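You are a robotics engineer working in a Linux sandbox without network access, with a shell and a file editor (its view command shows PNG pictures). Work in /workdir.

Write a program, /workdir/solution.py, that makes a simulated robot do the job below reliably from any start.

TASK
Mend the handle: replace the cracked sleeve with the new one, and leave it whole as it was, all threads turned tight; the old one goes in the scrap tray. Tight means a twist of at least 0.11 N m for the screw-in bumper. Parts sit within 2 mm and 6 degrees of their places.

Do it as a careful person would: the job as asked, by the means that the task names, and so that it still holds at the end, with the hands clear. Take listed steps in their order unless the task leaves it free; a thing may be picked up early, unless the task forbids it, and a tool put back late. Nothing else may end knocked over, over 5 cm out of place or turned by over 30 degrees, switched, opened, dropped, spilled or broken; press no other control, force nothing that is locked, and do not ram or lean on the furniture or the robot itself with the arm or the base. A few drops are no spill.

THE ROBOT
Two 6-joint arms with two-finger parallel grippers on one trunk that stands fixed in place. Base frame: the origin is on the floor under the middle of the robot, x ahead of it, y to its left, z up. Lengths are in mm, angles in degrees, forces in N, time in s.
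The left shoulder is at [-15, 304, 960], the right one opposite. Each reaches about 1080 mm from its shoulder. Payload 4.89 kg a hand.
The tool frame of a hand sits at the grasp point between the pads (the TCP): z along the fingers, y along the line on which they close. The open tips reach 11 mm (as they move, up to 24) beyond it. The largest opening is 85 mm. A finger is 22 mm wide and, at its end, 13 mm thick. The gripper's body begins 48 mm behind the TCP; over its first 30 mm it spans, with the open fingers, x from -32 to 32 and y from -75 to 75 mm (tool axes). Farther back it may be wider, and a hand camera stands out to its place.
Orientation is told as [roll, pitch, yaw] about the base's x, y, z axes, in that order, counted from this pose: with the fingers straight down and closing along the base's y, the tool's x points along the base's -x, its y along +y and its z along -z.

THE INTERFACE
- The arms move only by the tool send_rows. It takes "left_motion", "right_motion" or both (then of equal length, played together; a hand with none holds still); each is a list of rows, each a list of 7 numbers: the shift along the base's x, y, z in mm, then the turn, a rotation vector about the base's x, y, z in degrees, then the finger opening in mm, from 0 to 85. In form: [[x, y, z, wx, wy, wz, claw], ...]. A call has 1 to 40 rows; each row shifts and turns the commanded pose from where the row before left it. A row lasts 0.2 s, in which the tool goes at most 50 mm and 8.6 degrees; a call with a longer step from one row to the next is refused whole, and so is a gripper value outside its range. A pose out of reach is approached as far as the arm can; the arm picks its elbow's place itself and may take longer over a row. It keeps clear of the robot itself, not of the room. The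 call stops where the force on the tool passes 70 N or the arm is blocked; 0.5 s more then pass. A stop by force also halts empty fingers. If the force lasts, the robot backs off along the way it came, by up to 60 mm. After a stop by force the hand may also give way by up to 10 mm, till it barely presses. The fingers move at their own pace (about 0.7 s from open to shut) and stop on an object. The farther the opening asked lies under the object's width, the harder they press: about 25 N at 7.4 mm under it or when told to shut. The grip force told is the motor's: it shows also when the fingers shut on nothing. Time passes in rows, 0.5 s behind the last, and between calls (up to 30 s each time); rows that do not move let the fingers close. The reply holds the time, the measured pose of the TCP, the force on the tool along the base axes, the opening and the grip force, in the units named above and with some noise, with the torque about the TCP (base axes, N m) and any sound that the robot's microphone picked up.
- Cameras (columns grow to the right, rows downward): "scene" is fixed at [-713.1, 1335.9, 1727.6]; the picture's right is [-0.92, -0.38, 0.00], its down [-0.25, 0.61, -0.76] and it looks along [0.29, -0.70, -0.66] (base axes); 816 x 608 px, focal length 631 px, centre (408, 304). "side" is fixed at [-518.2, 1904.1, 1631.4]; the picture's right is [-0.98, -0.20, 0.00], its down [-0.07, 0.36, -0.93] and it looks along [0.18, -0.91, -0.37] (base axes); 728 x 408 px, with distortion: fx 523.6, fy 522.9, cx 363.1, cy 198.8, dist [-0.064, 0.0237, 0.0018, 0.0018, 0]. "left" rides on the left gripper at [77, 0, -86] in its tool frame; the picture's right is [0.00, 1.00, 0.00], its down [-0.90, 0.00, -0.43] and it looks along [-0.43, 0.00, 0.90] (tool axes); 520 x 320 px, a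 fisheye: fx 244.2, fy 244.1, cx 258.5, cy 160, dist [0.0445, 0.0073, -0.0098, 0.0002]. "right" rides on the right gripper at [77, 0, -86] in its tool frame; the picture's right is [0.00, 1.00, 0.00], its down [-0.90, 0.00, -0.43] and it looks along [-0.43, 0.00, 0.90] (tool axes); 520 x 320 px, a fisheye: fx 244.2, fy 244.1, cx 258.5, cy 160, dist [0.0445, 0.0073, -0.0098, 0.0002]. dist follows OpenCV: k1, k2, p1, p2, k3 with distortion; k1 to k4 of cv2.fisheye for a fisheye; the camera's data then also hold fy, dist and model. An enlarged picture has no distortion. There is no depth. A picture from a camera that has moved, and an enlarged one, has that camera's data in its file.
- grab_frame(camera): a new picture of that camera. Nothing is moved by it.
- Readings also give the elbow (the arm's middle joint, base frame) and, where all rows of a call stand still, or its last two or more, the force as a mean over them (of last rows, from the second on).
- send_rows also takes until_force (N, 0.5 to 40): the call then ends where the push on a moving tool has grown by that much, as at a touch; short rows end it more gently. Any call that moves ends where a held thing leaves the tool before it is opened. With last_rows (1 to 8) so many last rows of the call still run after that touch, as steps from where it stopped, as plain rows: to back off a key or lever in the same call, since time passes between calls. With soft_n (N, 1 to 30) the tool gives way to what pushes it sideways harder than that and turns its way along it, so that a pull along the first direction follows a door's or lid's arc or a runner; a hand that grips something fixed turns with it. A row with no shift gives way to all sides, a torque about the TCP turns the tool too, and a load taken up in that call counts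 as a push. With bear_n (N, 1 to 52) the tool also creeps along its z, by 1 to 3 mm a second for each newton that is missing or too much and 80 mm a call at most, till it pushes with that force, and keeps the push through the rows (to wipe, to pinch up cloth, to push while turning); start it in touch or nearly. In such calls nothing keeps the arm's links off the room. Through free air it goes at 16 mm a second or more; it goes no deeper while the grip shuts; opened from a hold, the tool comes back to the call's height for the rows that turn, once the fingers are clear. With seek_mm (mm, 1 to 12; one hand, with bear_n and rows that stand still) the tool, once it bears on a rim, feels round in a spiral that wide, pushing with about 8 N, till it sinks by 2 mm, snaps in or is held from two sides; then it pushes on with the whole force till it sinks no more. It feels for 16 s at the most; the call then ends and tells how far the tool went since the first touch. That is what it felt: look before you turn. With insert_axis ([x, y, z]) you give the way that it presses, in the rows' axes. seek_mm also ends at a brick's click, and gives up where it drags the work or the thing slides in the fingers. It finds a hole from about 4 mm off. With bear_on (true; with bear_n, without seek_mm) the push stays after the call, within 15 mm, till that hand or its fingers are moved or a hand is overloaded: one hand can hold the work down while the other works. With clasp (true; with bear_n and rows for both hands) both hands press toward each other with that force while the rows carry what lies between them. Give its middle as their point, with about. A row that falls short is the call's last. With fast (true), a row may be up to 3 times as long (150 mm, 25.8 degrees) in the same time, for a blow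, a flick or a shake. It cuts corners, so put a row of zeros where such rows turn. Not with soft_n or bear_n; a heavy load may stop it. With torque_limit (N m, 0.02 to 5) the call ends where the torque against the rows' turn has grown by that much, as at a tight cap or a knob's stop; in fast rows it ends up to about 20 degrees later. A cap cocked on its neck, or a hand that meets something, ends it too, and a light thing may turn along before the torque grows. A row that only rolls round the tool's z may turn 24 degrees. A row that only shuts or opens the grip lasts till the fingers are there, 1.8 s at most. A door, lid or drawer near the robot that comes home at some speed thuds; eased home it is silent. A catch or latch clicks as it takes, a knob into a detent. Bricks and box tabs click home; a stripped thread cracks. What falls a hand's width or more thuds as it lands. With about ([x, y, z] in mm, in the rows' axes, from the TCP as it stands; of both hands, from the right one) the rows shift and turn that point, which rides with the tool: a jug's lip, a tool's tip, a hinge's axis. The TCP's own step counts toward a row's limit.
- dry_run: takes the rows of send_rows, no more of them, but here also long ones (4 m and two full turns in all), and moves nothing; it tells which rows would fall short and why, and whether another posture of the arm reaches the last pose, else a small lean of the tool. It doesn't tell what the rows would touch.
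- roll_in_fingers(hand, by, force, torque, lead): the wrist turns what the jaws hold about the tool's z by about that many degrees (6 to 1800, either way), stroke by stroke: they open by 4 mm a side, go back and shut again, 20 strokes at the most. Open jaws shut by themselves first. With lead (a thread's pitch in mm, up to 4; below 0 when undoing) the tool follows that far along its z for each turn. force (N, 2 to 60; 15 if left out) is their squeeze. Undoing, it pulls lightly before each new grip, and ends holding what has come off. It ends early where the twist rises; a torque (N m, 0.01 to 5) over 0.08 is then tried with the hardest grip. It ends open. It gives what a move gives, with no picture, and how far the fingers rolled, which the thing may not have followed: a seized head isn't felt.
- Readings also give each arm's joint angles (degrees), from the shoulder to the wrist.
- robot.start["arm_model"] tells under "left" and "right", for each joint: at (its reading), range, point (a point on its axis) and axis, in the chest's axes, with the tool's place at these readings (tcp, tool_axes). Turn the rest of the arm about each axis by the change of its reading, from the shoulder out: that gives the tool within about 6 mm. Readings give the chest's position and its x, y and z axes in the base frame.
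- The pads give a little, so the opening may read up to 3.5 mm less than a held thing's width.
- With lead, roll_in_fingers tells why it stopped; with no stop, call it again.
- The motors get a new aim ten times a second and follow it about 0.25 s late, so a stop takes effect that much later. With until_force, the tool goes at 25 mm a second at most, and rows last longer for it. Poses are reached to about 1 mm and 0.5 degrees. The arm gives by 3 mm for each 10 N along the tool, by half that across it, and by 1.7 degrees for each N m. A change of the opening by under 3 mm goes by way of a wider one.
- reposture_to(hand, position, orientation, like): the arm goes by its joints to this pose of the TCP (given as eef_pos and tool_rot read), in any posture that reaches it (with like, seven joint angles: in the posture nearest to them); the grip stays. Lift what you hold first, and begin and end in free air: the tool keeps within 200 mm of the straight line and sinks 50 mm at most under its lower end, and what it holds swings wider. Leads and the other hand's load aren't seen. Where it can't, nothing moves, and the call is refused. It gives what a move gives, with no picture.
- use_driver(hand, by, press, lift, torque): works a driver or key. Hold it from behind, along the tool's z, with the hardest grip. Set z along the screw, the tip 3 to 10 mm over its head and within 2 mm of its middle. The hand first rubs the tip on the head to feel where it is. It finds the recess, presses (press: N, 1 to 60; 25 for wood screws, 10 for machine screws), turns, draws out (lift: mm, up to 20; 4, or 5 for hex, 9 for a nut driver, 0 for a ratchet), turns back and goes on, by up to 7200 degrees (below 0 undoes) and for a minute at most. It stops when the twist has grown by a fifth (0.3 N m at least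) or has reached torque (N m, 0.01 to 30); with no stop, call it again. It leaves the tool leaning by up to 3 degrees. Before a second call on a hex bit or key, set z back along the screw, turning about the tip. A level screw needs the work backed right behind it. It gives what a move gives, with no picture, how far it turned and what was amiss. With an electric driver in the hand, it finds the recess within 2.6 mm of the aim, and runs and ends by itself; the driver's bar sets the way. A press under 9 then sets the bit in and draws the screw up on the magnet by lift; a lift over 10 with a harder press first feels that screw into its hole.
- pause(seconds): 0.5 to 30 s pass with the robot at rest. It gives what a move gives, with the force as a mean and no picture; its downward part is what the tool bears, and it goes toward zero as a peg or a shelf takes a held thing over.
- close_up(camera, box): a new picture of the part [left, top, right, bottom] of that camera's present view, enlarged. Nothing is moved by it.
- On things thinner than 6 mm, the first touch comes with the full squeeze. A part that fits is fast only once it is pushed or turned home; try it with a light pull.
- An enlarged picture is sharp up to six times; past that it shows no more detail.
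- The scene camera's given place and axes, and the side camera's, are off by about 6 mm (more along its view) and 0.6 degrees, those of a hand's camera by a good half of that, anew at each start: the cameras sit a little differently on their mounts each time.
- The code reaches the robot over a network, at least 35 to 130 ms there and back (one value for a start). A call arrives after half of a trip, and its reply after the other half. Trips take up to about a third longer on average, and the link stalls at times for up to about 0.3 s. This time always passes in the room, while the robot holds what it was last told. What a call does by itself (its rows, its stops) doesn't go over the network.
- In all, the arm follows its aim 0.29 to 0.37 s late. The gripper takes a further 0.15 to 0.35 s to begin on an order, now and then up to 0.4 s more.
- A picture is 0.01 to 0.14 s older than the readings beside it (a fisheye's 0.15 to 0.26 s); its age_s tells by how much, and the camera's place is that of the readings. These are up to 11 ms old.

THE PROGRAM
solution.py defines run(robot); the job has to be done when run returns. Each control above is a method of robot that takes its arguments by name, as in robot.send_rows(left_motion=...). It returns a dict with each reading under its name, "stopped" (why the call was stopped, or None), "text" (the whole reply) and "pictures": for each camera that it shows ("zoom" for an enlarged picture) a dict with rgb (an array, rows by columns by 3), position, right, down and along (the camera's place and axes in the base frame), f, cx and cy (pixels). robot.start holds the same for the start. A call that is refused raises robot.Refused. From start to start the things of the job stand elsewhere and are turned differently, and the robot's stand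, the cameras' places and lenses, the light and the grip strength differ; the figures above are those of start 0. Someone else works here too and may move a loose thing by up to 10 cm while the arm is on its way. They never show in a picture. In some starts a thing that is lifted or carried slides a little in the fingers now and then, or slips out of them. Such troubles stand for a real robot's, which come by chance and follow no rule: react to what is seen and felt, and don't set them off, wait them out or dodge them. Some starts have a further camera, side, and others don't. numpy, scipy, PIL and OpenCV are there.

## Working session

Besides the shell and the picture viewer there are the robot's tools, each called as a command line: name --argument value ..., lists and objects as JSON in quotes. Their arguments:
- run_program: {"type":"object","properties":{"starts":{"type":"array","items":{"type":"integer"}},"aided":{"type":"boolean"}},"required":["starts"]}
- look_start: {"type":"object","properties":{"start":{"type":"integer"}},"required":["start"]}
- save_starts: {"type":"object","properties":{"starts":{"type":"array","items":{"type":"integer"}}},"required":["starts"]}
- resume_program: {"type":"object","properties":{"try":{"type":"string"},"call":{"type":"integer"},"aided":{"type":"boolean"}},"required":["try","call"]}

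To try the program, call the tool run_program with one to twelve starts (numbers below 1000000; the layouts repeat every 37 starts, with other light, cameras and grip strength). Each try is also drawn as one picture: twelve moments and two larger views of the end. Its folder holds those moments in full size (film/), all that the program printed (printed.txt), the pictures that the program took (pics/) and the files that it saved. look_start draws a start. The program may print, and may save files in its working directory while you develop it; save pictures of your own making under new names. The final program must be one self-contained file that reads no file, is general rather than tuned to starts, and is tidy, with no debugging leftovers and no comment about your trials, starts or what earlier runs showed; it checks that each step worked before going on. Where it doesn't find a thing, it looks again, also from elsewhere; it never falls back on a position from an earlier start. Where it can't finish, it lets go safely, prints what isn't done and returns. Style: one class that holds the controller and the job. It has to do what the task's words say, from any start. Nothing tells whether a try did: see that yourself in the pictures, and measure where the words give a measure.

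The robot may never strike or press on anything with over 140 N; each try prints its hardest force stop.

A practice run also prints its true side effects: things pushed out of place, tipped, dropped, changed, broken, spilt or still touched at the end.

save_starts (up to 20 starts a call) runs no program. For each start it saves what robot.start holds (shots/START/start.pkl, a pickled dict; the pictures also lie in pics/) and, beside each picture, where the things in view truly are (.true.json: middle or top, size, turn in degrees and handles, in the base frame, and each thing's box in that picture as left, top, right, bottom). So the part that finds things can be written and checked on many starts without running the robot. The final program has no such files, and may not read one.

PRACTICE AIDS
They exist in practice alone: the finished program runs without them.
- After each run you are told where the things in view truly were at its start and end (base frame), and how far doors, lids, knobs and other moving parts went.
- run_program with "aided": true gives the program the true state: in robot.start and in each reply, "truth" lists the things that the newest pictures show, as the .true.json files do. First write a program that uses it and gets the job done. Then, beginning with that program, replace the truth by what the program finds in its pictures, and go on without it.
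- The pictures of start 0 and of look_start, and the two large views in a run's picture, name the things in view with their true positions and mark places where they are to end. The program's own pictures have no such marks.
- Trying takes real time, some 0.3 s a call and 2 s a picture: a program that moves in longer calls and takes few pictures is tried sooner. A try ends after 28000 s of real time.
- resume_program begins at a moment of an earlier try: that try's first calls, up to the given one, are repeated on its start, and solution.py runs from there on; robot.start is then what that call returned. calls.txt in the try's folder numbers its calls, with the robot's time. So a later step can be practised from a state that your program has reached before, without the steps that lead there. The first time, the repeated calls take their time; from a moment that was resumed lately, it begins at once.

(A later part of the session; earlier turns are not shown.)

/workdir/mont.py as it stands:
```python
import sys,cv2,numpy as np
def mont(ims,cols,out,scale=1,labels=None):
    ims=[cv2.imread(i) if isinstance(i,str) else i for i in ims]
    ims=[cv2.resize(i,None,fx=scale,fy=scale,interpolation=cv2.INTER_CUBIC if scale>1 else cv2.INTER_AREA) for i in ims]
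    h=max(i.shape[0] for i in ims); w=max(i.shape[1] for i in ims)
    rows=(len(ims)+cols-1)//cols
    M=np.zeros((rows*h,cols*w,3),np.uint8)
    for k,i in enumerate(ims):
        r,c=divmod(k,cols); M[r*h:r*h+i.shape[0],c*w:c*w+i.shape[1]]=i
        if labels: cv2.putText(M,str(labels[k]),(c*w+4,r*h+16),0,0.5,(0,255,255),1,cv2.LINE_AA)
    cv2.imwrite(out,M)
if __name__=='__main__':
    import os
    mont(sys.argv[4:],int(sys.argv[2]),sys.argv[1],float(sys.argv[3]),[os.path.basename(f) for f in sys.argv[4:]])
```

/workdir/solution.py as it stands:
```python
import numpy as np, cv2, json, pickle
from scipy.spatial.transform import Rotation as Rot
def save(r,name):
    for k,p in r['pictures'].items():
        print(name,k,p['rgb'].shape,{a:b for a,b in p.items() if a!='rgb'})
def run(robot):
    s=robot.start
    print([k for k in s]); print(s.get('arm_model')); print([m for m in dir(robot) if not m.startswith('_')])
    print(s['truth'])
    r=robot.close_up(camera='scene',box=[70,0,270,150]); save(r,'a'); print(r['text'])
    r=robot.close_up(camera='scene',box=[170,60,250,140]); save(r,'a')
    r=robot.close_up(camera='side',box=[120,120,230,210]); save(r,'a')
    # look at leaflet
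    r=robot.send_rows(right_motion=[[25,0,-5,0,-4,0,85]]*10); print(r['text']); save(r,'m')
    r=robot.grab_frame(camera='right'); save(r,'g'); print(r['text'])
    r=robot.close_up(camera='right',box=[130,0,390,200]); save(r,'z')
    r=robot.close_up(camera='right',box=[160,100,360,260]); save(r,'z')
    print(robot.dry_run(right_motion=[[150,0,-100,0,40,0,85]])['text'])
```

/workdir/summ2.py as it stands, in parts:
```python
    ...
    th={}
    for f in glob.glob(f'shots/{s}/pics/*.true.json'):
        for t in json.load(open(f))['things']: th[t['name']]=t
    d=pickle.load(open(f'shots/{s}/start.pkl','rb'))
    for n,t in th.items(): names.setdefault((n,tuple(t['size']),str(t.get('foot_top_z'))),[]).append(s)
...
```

View /workdir/v/a.png

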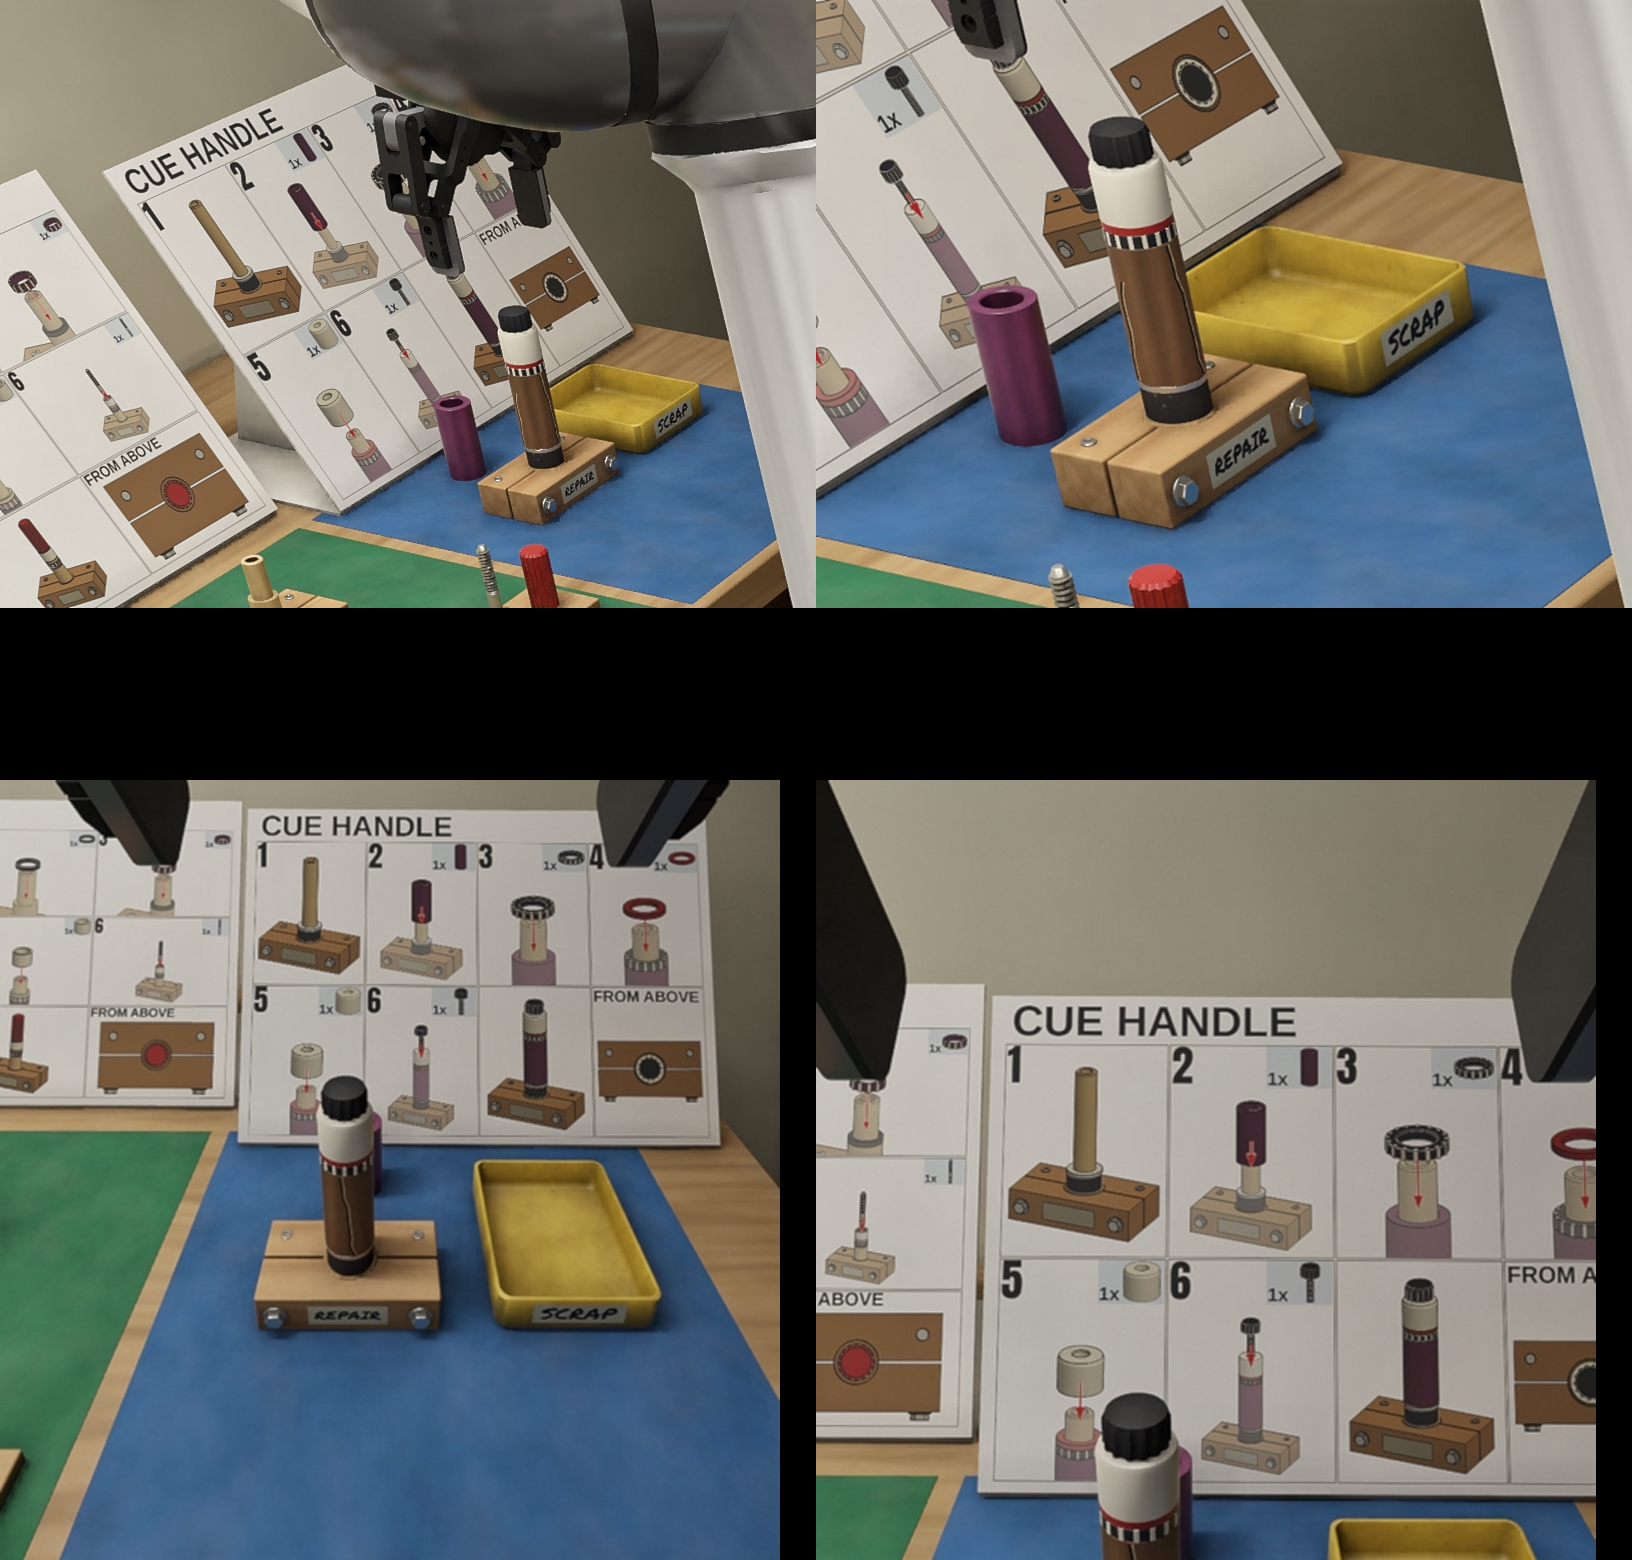

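```bash
cd /workdir; cat > lib.py <<'E'
import numpy as np, cv2, json, pickle, re
from scipy.spatial.transform import Rotation as Rot
R0=np.diag([-1.,1,-1])
def ori(yaw=0,tilt=0):
    return (Rot.from_euler('z',yaw,degrees=True)*Rot.from_euler('y',-tilt,degrees=True)).as_matrix()@R0
class X:
    def __init__(s,robot,hand):
        s.r=robot; s.h=hand; s.last=robot.start; s.gap=85; s.truth={}
        s.take(robot.start)
    def take(s,r,say=None):
        if s.h+'_eef_pos' in r: s.last=r
        for t in r.get('truth',[]) or []: s.truth[t['name']]=t
        if say is not None: s.say(say,r)
        return r
    def say(s,tag,r=None):
        r=r or s.last; h=s.h
        extra=[l for l in r['text'].split('\n') if not re.match(r'(left_|right_|chest|clock|left joints|right joints)',l)]
        print(tag,'t',r['clock'],'p',r[h+'_eef_pos'],'r',r[h+'_tool_rot'],'F',r[h+'_contact_force'],'T',r[h+'_wrist_torque'],'gap',r[h+'_finger_gap'],r[h+'_grip_force'],'stop',r['stopped'],extra)
    @property
    def p(s): return np.array(s.last[s.h+'_eef_pos'],float)
    @property
    def R(s): return Rot.from_euler('xyz',s.last[s.h+'_tool_rot'],degrees=True).as_matrix()@R0
    @property
    def F(s): return np.array(s.last[s.h+'_contact_force'],float)
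    def rows(s,rows,say=None,**k):
        return s.take(s.r.send_rows(**{s.h+'_motion':[[float(v) for v in r] for r in rows]},**k),say)
    def shift(s,d,w=(0,0,0),gap=None,step=30,say=None,still=0,**k):
        if gap is not None: s.gap=gap
        d=np.array(d,float); w=np.array(w,float)
        n=max(1,int(np.ceil(max(np.linalg.norm(d)/step,np.linalg.norm(w)/8))))
        return s.rows([[*(d/n),*(w/n),s.gap]]*n+[[0]*6+[s.gap]]*still,say,**k)
    def move(s,p,R=None,**k):
        w=(0,0,0) if R is None else Rot.from_matrix(R@s.R.T).as_rotvec(degrees=True)
        return s.shift(np.array(p)-s.p,w,**k)
    def grip(s,gap,say=None):
        s.gap=gap; return s.rows([[0]*6+[gap]]*3,say)
    def snap(s,cam=None): return s.take(s.r.grab_frame(camera=cam or s.h))
    def zoom(s,box,cam=None): return s.take(s.r.close_up(camera=cam or s.h,box=[int(b) for b in box]))
    def zoom_at(s,P,half=25,cam='scene'):
        c=s.r.start['pictures'][cam] if cam in s.r.start['pictures'] else s.snap(cam)['pictures'][cam]
        d=np.array(P)-c['position']; z=d@c['along']
        u=c['cx']+c['f']*(d@c['right'])/z; v=c['cy']+c['f']*(d@c['down'])/z
        return s.zoom([u-half*1.33,v-half,u+half*1.33,v+half],cam)
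    def show(s,*names):
        for n,t in s.truth.items():
            if any(k in n for k in names or ('sleeve','black stitch','trim','butt','bumper')): print('   ',n,t.get('centre'),'yaw',t.get('yaw'),'tilt',t.get('tilt'))
E
cat > e1.py <<'E'
def run(robot):
    x=X(robot,'right')
    x.move([600,-400,850],ori(0),say='a')
    x.rows([[0]*6+[85]]*3,'still'); x.rows([[0]*6+[85]]*3,'still')
    for g in (85,60,45,38,31,26,0):
        x.move([600,-400,775],gap=g,still=3,say='g%d'%g)
        x.shift([0,0,-30],step=1,until_force=3,say='  touch')
        x.rows([[0]*6+[g]]*3,'  still')
    x.move([600,-400,960],gap=45)
    x.move([733,-310,960],ori(0),say='over'); x.snap(); x.zoom([190,130,330,270])
    x.move([733,-310,910],say='down',still=3); x.snap()
    x.grip(20,'grip'); x.snap(); x.zoom_at([733,-310,880])
    x.take(robot.roll_in_fingers(hand='right',by=-360,lead=-1.5),'roll'); x.snap(); x.show(); x.zoom_at([733,-310,880])
    x.take(robot.roll_in_fingers(hand='right',by=-1080,lead=-1.5),'roll'); x.snap(); x.show(); x.zoom_at([733,-310,880])
E
cat lib.py e1.py > solution.py
```

```text
(no output)
```

run_program --starts '[0]' --aided true

```text
start 0: the program ran to its end; ended at 177 s after 39 calls; force stops 0; side effects: none; picture: runs/005_start0/film.png
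truly, at the start (base frame, mm): sleeve middle [824.0, -313.0, 772.0], turned -81.0 degrees; black stitch ring middle [733.0, -310.0, 853.0], turned -90.0 degrees; cream butt cap middle [733.0, -310.0, 872.0], turned -90.0 degrees; screw-in bumper middle [733.0, -310.0, 875.0], turned -90.0 degrees; cracked sleeve middle [733.0, -310.0, 818.0], turned -90.0 degrees; scrap tray top [763.0, -450.0, 744.0], turned -90.0 degrees; nickel joint pin middle [603.0, -71.0, 788.0], turned -90.0 degrees; brass joint ring middle [603.0, -17.0, 760.0], turned -90.0 degrees; black joint ring middle [603.0, 37.0, 760.0], turned -90.0 degrees; red joint protector middle [603.0, -125.0, 774.0], turned -90.0 degrees; cream joint collar middle [603.0, 91.0, 766.0], turned -90.0 degrees; joint parts board middle [603.0, 10.0, 755.0], turned -90.0 degrees; purple stitch ring middle [603.0, 145.0, 761.0], turned -90.0 degrees
truly, at the end (base frame, mm): sleeve middle [824.0, -313.0, 772.0], turned -81.0 degrees; black stitch ring middle [733.0, -310.0, 853.0], turned -90.0 degrees; red trim ring middle [733.0, -310.0, 858.0], turned -90.0 degrees; cream butt cap middle [733.0, -310.0, 872.0], turned -90.0 degrees; screw-in bumper middle [733.0, -310.0, 880.0], turned 59.0 degrees; cracked sleeve middle [733.0, -310.0, 818.0], turned -90.0 degrees; scrap tray top [763.0, -450.0, 744.0], turned -90.0 degrees; scrap tray middle [763.0, -450.0, 754.0], turned -90.0 degrees; handle leaflet middle [964.0, -412.0, 873.0], turned -90.0 degrees; red joint protector middle [603.0, -125.0, 774.0], turned -90.0 degrees; nickel joint pin middle [603.0, -71.0, 788.0], turned -90.0 degrees; brass joint ring middle [603.0, -17.0, 760.0], turned -90.0 degrees; black joint ring middle [603.0, 37.0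, 760.0], turned -90.0 degrees; cream joint collar middle [603.0, 91.0, 766.0], turned -90.0 degrees; joint parts board middle [603.0, 10.0, 755.0], turned -90.0 degrees; purple stitch ring middle [603.0, 145.0, 761.0], turned -90.0 degrees
.1 19.5 stop stopped in row 5 (right hand): the force on the tool changed by as much as was asked; the commanded pose now lies on the row's line, as far along as the tool got ['the right forearm leant on something, up to 14 N', 'hardest press of base, trunk or arm so far: 58 N', 'stops so far: 8', "stopped in row 5 (right hand): the force on the tool changed by as much as was asked; the commanded pose now lies on the row's line, as far along as the tool got"]
  still t 62.8 p [537.4, -352.2, 763.2] r [-0.1, 1.2, 0.6] F [0.9, 0.3, 0.7] T [0.01, -0.02, 0.04] gap 0.1 19.3 stop None ['the right forearm leant on something, up to 10 N', 'hardest press of base, trunk or arm so far: 58 N', 'stops so far: 8']
over t 66.6 p [729.8, -312.1, 959.4] r [0.1, 0.5, 0.4] F [0.0, 0.3, -0.5] T [-0.03, 0.0, 0.01] gap 44.6 0.0 stop None ['the right forearm leant on something, up to 24 N', 'hardest press of base, trunk or arm so far: 58 N', 'stops so far: 9']
down t 68.6 p [735.9, -307.8, 909.4] r [0.1, 0.4, 0.3] F [0.0, -0.3, -0.1] T [0.01, 0.02, 0.0] gap 44.6 0.1 stop None ['hardest press of base, trunk or arm so far: 58 N', 'stops so far: 9']
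grip t 70.7 p [735.6, -309.5, 909.8] r [-0.1, 0.3, 0.2] F [-2.4, -2.9, 0.6] T [-0.04, 0.12, 0.02] gap 26.2 14.7 stop None ['hardest press of base, trunk or arm so far: 58 N', 'stops so far: 9']
roll t 108.7 p [732.9, -309.3, 911.1] r [0.0, 0.6, -0.3] F [0.6, 0.2, -0.4] T [-0.04, -0.01, 0.02] gap 38.6 0.1 stop None ['hardest press of base, trunk or arm so far: 58 N', 'stops so far: 9', 'fingers rolled: -360.0', 'strokes: 4']
    sleeve [824.0, -313.0, 772.0] yaw -81.0 tilt 0
    black stitch ring [733.0, -310.0, 853.0] yaw -90.0 tilt 0
    cream butt cap [733.0, -310.0, 872.0] yaw -90.0 tilt 0
    screw-in bumper [733.0, -310.0, 876.0] yaw -91.0 tilt 0
    cracked sleeve [733.0, -310.0, 818.0] yaw -90.0 tilt 0
    red trim ring [733.0, -310.0, 858.0] yaw -90.0 tilt 0
roll t 176.9 p [732.4, -310.7, 915.5] r [0.3, -0.3, 149.7] F [0.1, 0.5, -0.4] T [0.0, 0.01, 0.02] gap 38.6 0.0 stop None ['hardest press of base, trunk or arm so far: 58 N', 'stops so far: 9', 'fingers rolled: -870.0', 'strokes: 6']
    sleeve [824.0, -313.0, 772.0] yaw -81.0 tilt 0
    black stitch ring [733.0, -310.0, 853.0] yaw -90.0 tilt 0
    cream butt cap [733.0, -310.0, 872.0] yaw -90.0 tilt 0
    screw-in bumper [733.0, -310.0, 880.0] yaw 59.0 tilt 0
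    cracked sleeve [733.0, -310.0, 818.0] yaw -90.0 tilt 0
    red trim ring [733.0, -310.0, 858.0] yaw -90.0 tilt 0
```

```bash
cd /workdir; d=$(ls -d runs/* | tail -1); cat $d/printed.txt; ls $d/pics | grep png
```

```text
a t 3.2 p [468.4, -356.6, 980.8] r [0.0, 0.5, 0.2] F [0.5, 0.3, -0.6] T [-0.03, 0.01, 0.03] gap 85.3 0.1 stop stopped in row 9 (right hand): the arm was blocked (forearm on something outside); the commanded pose is now the measured one ['the right forearm leant on something, up to 51 N', 'hardest press of base, trunk or arm so far: 47 N', 'stops so far: 1', 'stopped in row 9 (right hand): the arm was blocked (forearm on something outside); the commanded pose is now the measured one']
still t 4.5 p [468.3, -356.4, 980.8] r [0.0, 0.5, 0.2] F [0.7, 0.3, -0.1] T [0.03, 0.04, 0.0] gap 85.3 0.0 stop None ['hardest press of base, trunk or arm so far: 47 N', 'stops so far: 1']
still t 5.8 p [468.3, -356.4, 980.9] r [0.0, 0.5, 0.2] F [0.5, 0.8, 0.2] T [-0.01, 0.01, -0.02] gap 85.3 0.0 stop None ['hardest press of base, trunk or arm so far: 47 N', 'stops so far: 1']
g85 t 7.1 p [489.1, -361.4, 949.3] r [0.0, 0.6, 0.1] F [-0.2, 0.1, -0.4] T [0.04, 0.02, -0.01] gap 85.3 0.1 stop stopped in row 4 (right hand): the arm was blocked; the commanded pose is now the measured one ['the right forearm leant on something, up to 40 N', 'hardest press of base, trunk or arm so far: 47 N', 'stops so far: 2', 'stopped in row 4 (right hand): the arm was blocked; the commanded pose is now the measured one']
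  touch t 13.8 p [488.8, -361.3, 919.8] r [0.0, 0.6, 0.1] F [0.4, -0.1, 0.0] T [0.0, 0.01, 0.0] gap 85.3 0.0 stop None ['the right forearm leant on something, up to 15 N', 'hardest press of base, trunk or arm so far: 47 N', 'stops so far: 2']
  still t 15.1 p [488.8, -361.4, 919.6] r [0.0, 0.8, 0.2] F [-0.7, 0.8, 0.0] T [-0.01, -0.03, -0.01] gap 85.3 0.2 stop None ['the right forearm leant on something, up to 16 N', 'hardest press of base, trunk or arm so far: 47 N', 'stops so far: 2']
g60 t 16.9 p [490.8, -349.6, 914.6] r [-0.1, 0.8, 0.1] F [0.8, 0.6, 0.0] T [-0.02, -0.01, -0.01] gap 60.2 0.0 stop stopped in row 2 (right hand): the arm was blocked; the commanded pose is now the measured one ['the right forearm leant on something, up to 37 N', 'hardest press of base, trunk or arm so far: 47 N', 'stops so far: 3', 'stopped in row 2 (right hand): the arm was blocked; the commanded pose is now the measured one']
  touch t 23.6 p [491.0, -349.8, 884.6] r [-0.1, 0.6, 0.2] F [-0.8, 0.8, 0.3] T [-0.02, -0.02, 0.02] gap 60.2 0.0 stop None ['hardest press of base, trunk or arm so far: 47 N', 'stops so far: 3']
  still t 25.0 p [490.9, -349.8, 884.6] r [-0.1, 0.6, 0.2] F [0.5, -0.2, 0.8] T [0.0, 0.0, -0.01] gap 60.2 0.0 stop None ['hardest press of base, trunk or arm so far: 47 N', 'stops so far: 3']
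g45 t 26.1 p [508.0, -355.8, 868.8] r [0.1, 1.2, 0.4] F [0.7, 0.1, -0.3] T [0.05, 0.02, -0.01] gap 45.3 0.0 stop stopped in row 3 (right hand): the arm was blocked; the commanded pose is now the measured one ['the right forearm leant on something, up to 42 N', 'hardest press of base, trunk or arm so far: 47 N', 'stops so far: 4', 'stopped in row 3 (right hand): the arm was blocked; the commanded pose is now the measured one']
  touch t 32.9 p [507.6, -355.3, 838.8] r [0.0, 1.1, 0.4] F [0.3, 0.0, -0.3] T [0.01, 0.01, -0.01] gap 45.3 0.0 stop None ['the right forearm leant on something, up to 27 N', 'hardest press of base, trunk or arm so far: 47 N', 'stops so far: 4']
  still t 34.2 p [507.6, -355.3, 838.8] r [0.0, 1.1, 0.4] F [0.8, 0.4, 0.7] T [-0.01, 0.04, 0.01] gap 45.3 0.1 stop None ['the right forearm leant on something, up to 19 N', 'hardest press of base, trunk or arm so far: 47 N', 'stops so far: 4']
g38 t 35.9 p [509.0, -345.7, 837.2] r [0.0, 1.1, 0.4] F [0.4, 0.1, -0.5] T [-0.03, 0.03, -0.03] gap 37.9 0.0 stop stopped in row 2 (right hand): the arm was blocked; the commanded pose is now the measured one ['the right forearm leant on something, up to 47 N', 'hardest press of base, trunk or arm so far: 47 N', 'stops so far: 5', 'stopped in row 2 (right hand): the arm was blocked; the commanded pose is now the measured one']
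  touch t 42.7 p [509.5, -345.1, 806.8] r [0.0, 1.1, 0.4] F [-0.1, 0.4, 0.1] T [0.01, 0.02, -0.01] gap 37.9 0.1 stop None ['hardest press of base, trunk or arm so far: 47 N', 'stops so far: 5']
  still t 44.0 p [509.5, -345.0, 806.8] r [0.0, 1.1, 0.4] F [0.0, 0.9, -0.3] T [0.0, 0.01, 0.02] gap 37.9 0.1 stop None ['hardest press of base, trunk or arm so far: 47 N', 'stops so far: 5']
g31 t 45.1 p [524.5, -353.5, 800.3] r [0.1, 1.3, 0.4] F [-0.6, -0.4, -0.4] T [-0.04, -0.01, -0.01] gap 31.2 0.0 stop stopped in row 3 (right hand): the arm was blocked; the commanded pose is now the measured one ['the right forearm leant on something, up to 30 N', 'hardest press of base, trunk or arm so far: 47 N', 'stops so far: 6', 'stopped in row 3 (right hand): the arm was blocked; the commanded pose is now the measured one']
  touch t 51.8 p [524.5, -352.0, 772.8] r [0.0, 1.2, 0.5] F [0.0, 0.3, -1.0] T [-0.03, 0.01, 0.04] gap 31.2 0.0 stop None ['the right forearm leant on something, up to 26 N', 'hardest press of base, trunk or arm so far: 47 N', 'stops so far: 6']
  still t 53.1 p [524.5, -351.9, 772.8] r [0.1, 1.2, 0.5] F [0.3, -0.2, 0.5] T [-0.01, 0.01, 0.01] gap 31.2 0.1 stop None ['the right forearm leant on something, up to 20 N', 'hardest press of base, trunk or arm so far: 47 N', 'stops so far: 6']
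g26 t 54.9 p [526.9, -341.8, 772.5] r [-0.1, 1.2, 0.6] F [0.2, 0.6, 0.3] T [0.01, -0.04, 0.01] gap 26.1 0.1 stop stopped in row 2 (right hand): the arm was blocked; the commanded pose is now the measured one ['the right forearm leant on something, up to 69 N', 'hardest press of base, trunk or arm so far: 58 N', 'stops so far: 7', 'stopped in row 2 (right hand): the arm was blocked; the commanded pose is now the measured one']
  touch t 57.5 p [525.8, -341.9, 763.2] r [0.0, 1.2, 0.6] F [0.7, -0.6, -0.2] T [-0.02, 0.02, 0.0] gap 26.1 0.1 stop stopped in row 10 (right hand): the force on the tool changed by as much as was asked; the commanded pose now lies on the row's line, as far along as the tool got ['hardest press of base, trunk or arm so far: 58 N', 'stops so far: 7', "stopped in row 10 (right hand): the force on the tool changed by as much as was asked; the commanded pose now lies on the row's line, as far along as the tool got"]
  still t 58.8 p [525.8, -341.9, 763.2] r [0.0, 1.2, 0.6] F [-0.3, -1.1, 0.1] T [-0.02, 0.0, -0.01] gap 26.1 0.0 stop None ['hardest press of base, trunk or arm so far: 58 N', 'stops so far: 7']
g0 t 59.9 p [539.1, -351.3, 765.9] r [0.0, 1.2, 0.6] F [0.4, -0.2, -0.5] T [0.04, -0.04, 0.02] gap 0.1 19.7 stop stopped in row 3 (right hand): the arm was blocked (forearm on something outside); the commanded pose is now the measured one ['the right forearm leant on something, up to 47 N', 'hardest press of base, trunk or arm so far: 58 N', 'stops so far: 8', 'stopped in row 3 (right hand): the arm was blocked (forearm on something outside); the commanded pose is now the measured one']
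  touch t 61.4 p [537.4, -352.3, 763.2] r [-0.1, 1.2, 0.6] F [0.4, 0.1, 0.3] T [0.02, -0.02, 0.0] gap 0.1 19.5 stop stopped in row 5 (right hand): the force on the tool changed by as much as was asked; the commanded pose now lies on the row's line, as far along as the tool got ['the right forearm leant on something, up to 14 N', 'hardest press of base, trunk or arm so far: 58 N', 'stops so far: 8', "stopped in row 5 (right hand): the force on the tool changed by as much as was asked; the commanded pose now lies on the row's line, as far along as the tool got"]
  still t 62.8 p [537.4, -352.2, 763.2] r [-0.1, 1.2, 0.6] F [0.9, 0.3, 0.7] T [0.01, -0.02, 0.04] gap 0.1 19.3 stop None ['the right forearm leant on something, up to 10 N', 'hardest press of base, trunk or arm so far: 58 N', 'stops so far: 8']
over t 66.6 p [729.8, -312.1, 959.4] r [0.1, 0.5, 0.4] F [0.0, 0.3, -0.5] T [-0.03, 0.0, 0.01] gap 44.6 0.0 stop None ['the right forearm leant on something, up to 24 N', 'hardest press of base, trunk or arm so far: 58 N', 'stops so far: 9']
down t 68.6 p [735.9, -307.8, 909.4] r [0.1, 0.4, 0.3] F [0.0, -0.3, -0.1] T [0.01, 0.02, 0.0] gap 44.6 0.1 stop None ['hardest press of base, trunk or arm so far: 58 N', 'stops so far: 9']
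grip t 70.7 p [735.6, -309.5, 909.8] r [-0.1, 0.3, 0.2] F [-2.4, -2.9, 0.6] T [-0.04, 0.12, 0.02] gap 26.2 14.7 stop None ['hardest press of base, trunk or arm so far: 58 N', 'stops so far: 9']
roll t 108.7 p [732.9, -309.3, 911.1] r [0.0, 0.6, -0.3] F [0.6, 0.2, -0.4] T [-0.04, -0.01, 0.02] gap 38.6 0.1 stop None ['hardest press of base, trunk or arm so far: 58 N', 'stops so far: 9', 'fingers rolled: -360.0', 'strokes: 4']
    sleeve [824.0, -313.0, 772.0] yaw -81.0 tilt 0
    black stitch ring [733.0, -310.0, 853.0] yaw -90.0 tilt 0
    cream butt cap [733.0, -310.0, 872.0] yaw -90.0 tilt 0
    screw-in bumper [733.0, -310.0, 876.0] yaw -91.0 tilt 0
    cracked sleeve [733.0, -310.0, 818.0] yaw -90.0 tilt 0
    red trim ring [733.0, -310.0, 858.0] yaw -90.0 tilt 0
roll t 176.9 p [732.4, -310.7, 915.5] r [0.3, -0.3, 149.7] F [0.1, 0.5, -0.4] T [0.0, 0.01, 0.02] gap 38.6 0.0 stop None ['hardest press of base, trunk or arm so far: 58 N', 'stops so far: 9', 'fingers rolled: -870.0', 'strokes: 6']
    sleeve [824.0, -313.0, 772.0] yaw -81.0 tilt 0
    black stitch ring [733.0, -310.0, 853.0] yaw -90.0 tilt 0
    cream butt cap [733.0, -310.0, 872.0] yaw -90.0 tilt 0
    screw-in bumper [733.0, -310.0, 880.0] yaw 59.0 tilt 0
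    cracked sleeve [733.0, -310.0, 818.0] yaw -90.0 tilt 0
    red trim ring [733.0, -310.0, 858.0] yaw -90.0 tilt 0
000_left.png
000_right.png
000_scene.png
000_side.png
035_right.png
036_zoom.png
039_right.png
041_right.png
042_zoom.png
045_right.png
046_zoom.png
049_right.png
050_zoom.png
```

```bash
cd /workdir; ls runs/005_start0/film; python3 mont.py v/a.png 3 1 runs/005_start0/pics/0{35,39,41,45}_right.png runs/005_start0/pics/036_zoom.png;  python3 mont.py v/b.png 3 0.6 runs/005_start0/pics/0{42,46,50}_zoom.png; python3 mont.py v/c.png 3 0.9 shots/{0,2,6,12,14,1,3,7,25}/pics/000_side.png
```

```text
00_0s.png
01_6s.png
02_14s.png
03_24s.png
04_33s.png
05_43s.png
06_58s.png
07_63s.png
08_69s.png
09_109s.png
10_177s.png
11_177s.png
```

View /workdir/v/a.png

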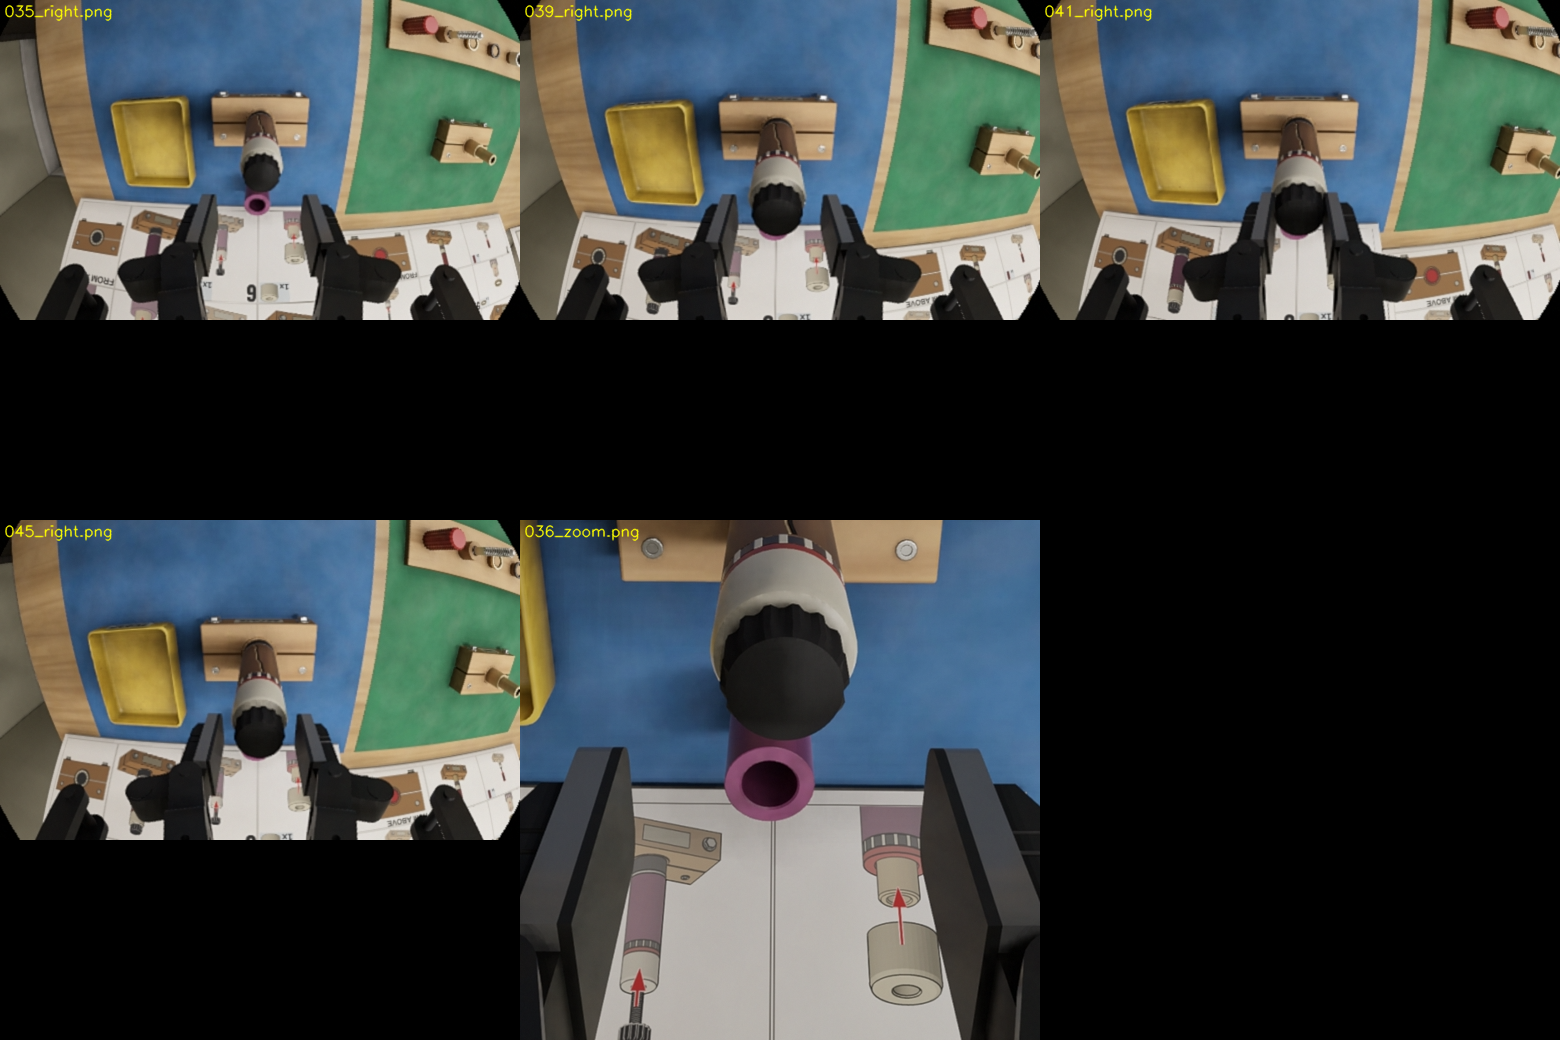

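View /workdir/v/c.png

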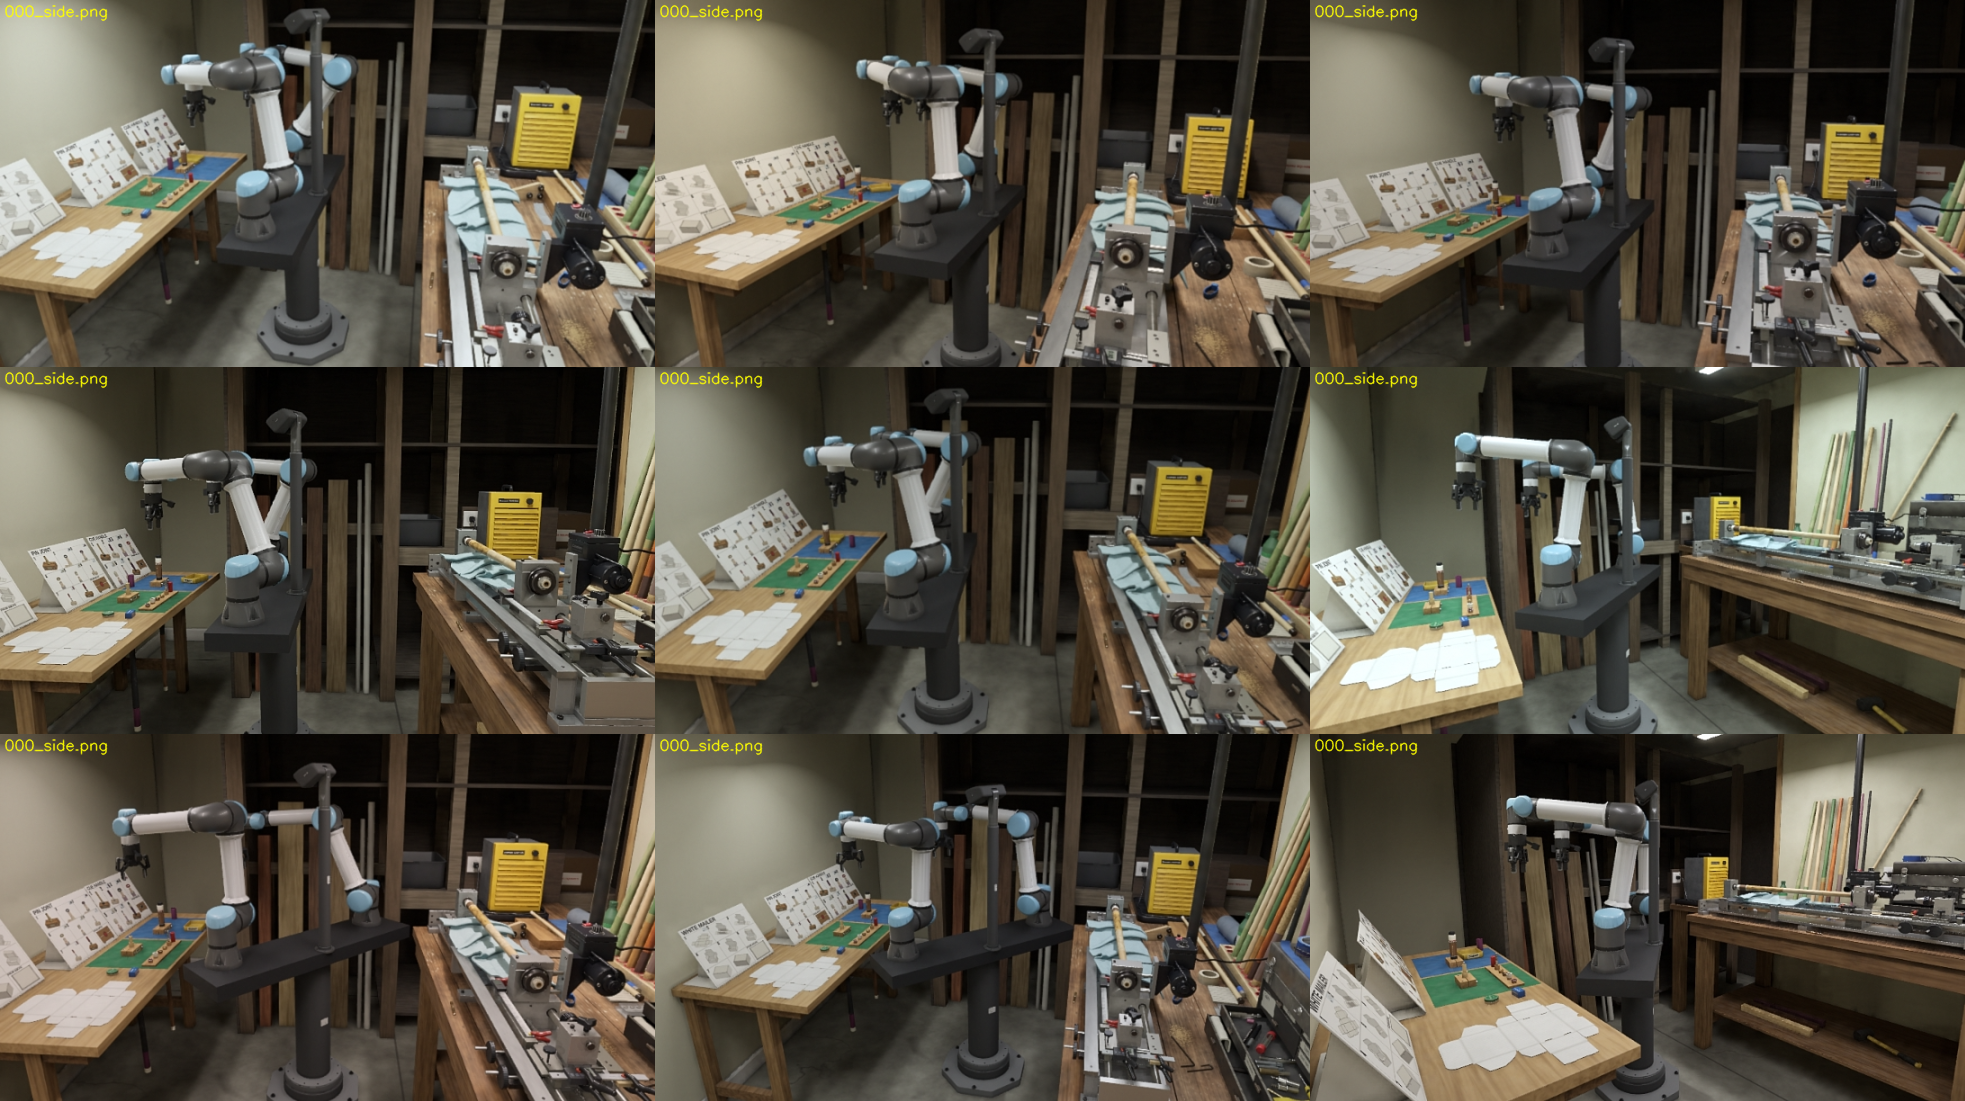

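```bash
cd /workdir; cat > dev.py <<'E'
import json,glob,pickle,numpy as np,cv2
from mont import mont
def load(s):
    d=pickle.load(open(f'shots/{s}/start.pkl','rb')); th={}
    for f in glob.glob(f'shots/{s}/pics/*.true.json'):
        for t in json.load(open(f))['things']: th[t['name']]=t
    return d,th
def frame(th):
    h=np.array(th['cracked sleeve']['centre']); h[2]=0; a=np.radians(th['cracked sleeve']['yaw']+90)
    return h,np.array([[np.cos(a),-np.sin(a),0],[np.sin(a),np.cos(a),0],[0,0,1]])
def proj(c,P):
    d=np.asarray(P,float)-np.array(c['position']); x,y,z=d@np.array(c['right']),d@np.array(c['down']),d@np.array(c['along'])
    k=c.get('dist')
    if c.get('model')=='fisheye':
        r=np.hypot(x,y)+1e-9; t=np.arctan2(r,z); td=t*(1+k[0]*t**2+k[1]*t**4+k[2]*t**6+k[3]*t**8); td=np.where(t<1.45,td,9); a,b=x*td/r,y*td/r
    else:
        a,b=x/z,y/z
        if k is not None:
            r2=a*a+b*b; g=1+k[0]*r2+k[1]*r2**2+k[4]*r2**3
            a,b=a*g+2*k[2]*a*b+k[3]*(r2+2*a*a),b*g+k[2]*(r2+2*b*b)+2*k[3]*a*b
    return np.stack([c['cx']+c['f']*a,c['cy']+c.get('fy',c['f'])*b],-1)
def loadpic(f):
    c=json.load(open(f[:-4]+'.json')); c['rgb']=cv2.imread(f)[...,::-1].copy()
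    for k in ('position','right','down','along'): c[k]=np.array(c[k])
    return c
def ortho(c,h,R,z,xr,yr,res,gain=1,grid=100):
    X,Y=np.meshgrid(np.arange(xr[1],xr[0],-res),np.arange(yr[1],yr[0],-res),indexing='ij')
    P=np.stack([X,Y,0*X+z],-1)@R.T+h; uv=proj(c,P).astype(np.float32)
    im=cv2.remap(c['rgb'][...,::-1].copy(),uv[...,0],uv[...,1],cv2.INTER_CUBIC)
    im=(255*(im/255.)**(1/gain)).astype(np.uint8)
    for x in range(-2000,2000,grid):
        r=int((xr[1]-x)/res); cv2.line(im,(0,r),(2000,r),(255,255,0),1); cv2.putText(im,str(x),(0,r-2),0,0.35,(0,255,255))
        q=int((yr[1]-x)/res); cv2.line(im,(q,0),(q,2000),(255,255,0),1); cv2.putText(im,str(x),(q,im.shape[0]-4),0,0.35,(0,255,255))
    return im
E
python3 - <<'E'
from dev import *
ims=[]
for s in (0,2,12,1,3,7):
    d,th=load(s); h,R=frame(th)
    ims.append(ortho(d['pictures']['right'],h,R,0,(-1100,100),(-700,300),2,gain=2))
mont(ims,3,'v/a.png',1.2)
ims=[]
for s,c in ((12,'left'),(12,'right'),(3,'left')):
    d,th=load(s); h,R=frame(th)
    ims.append(ortho(d['pictures'][c],h,R,740,(-350,400),(-400,500),1.4,gain=1))
mont(ims,3,'v/b.png',1)
E
```

```text
(no output)
```

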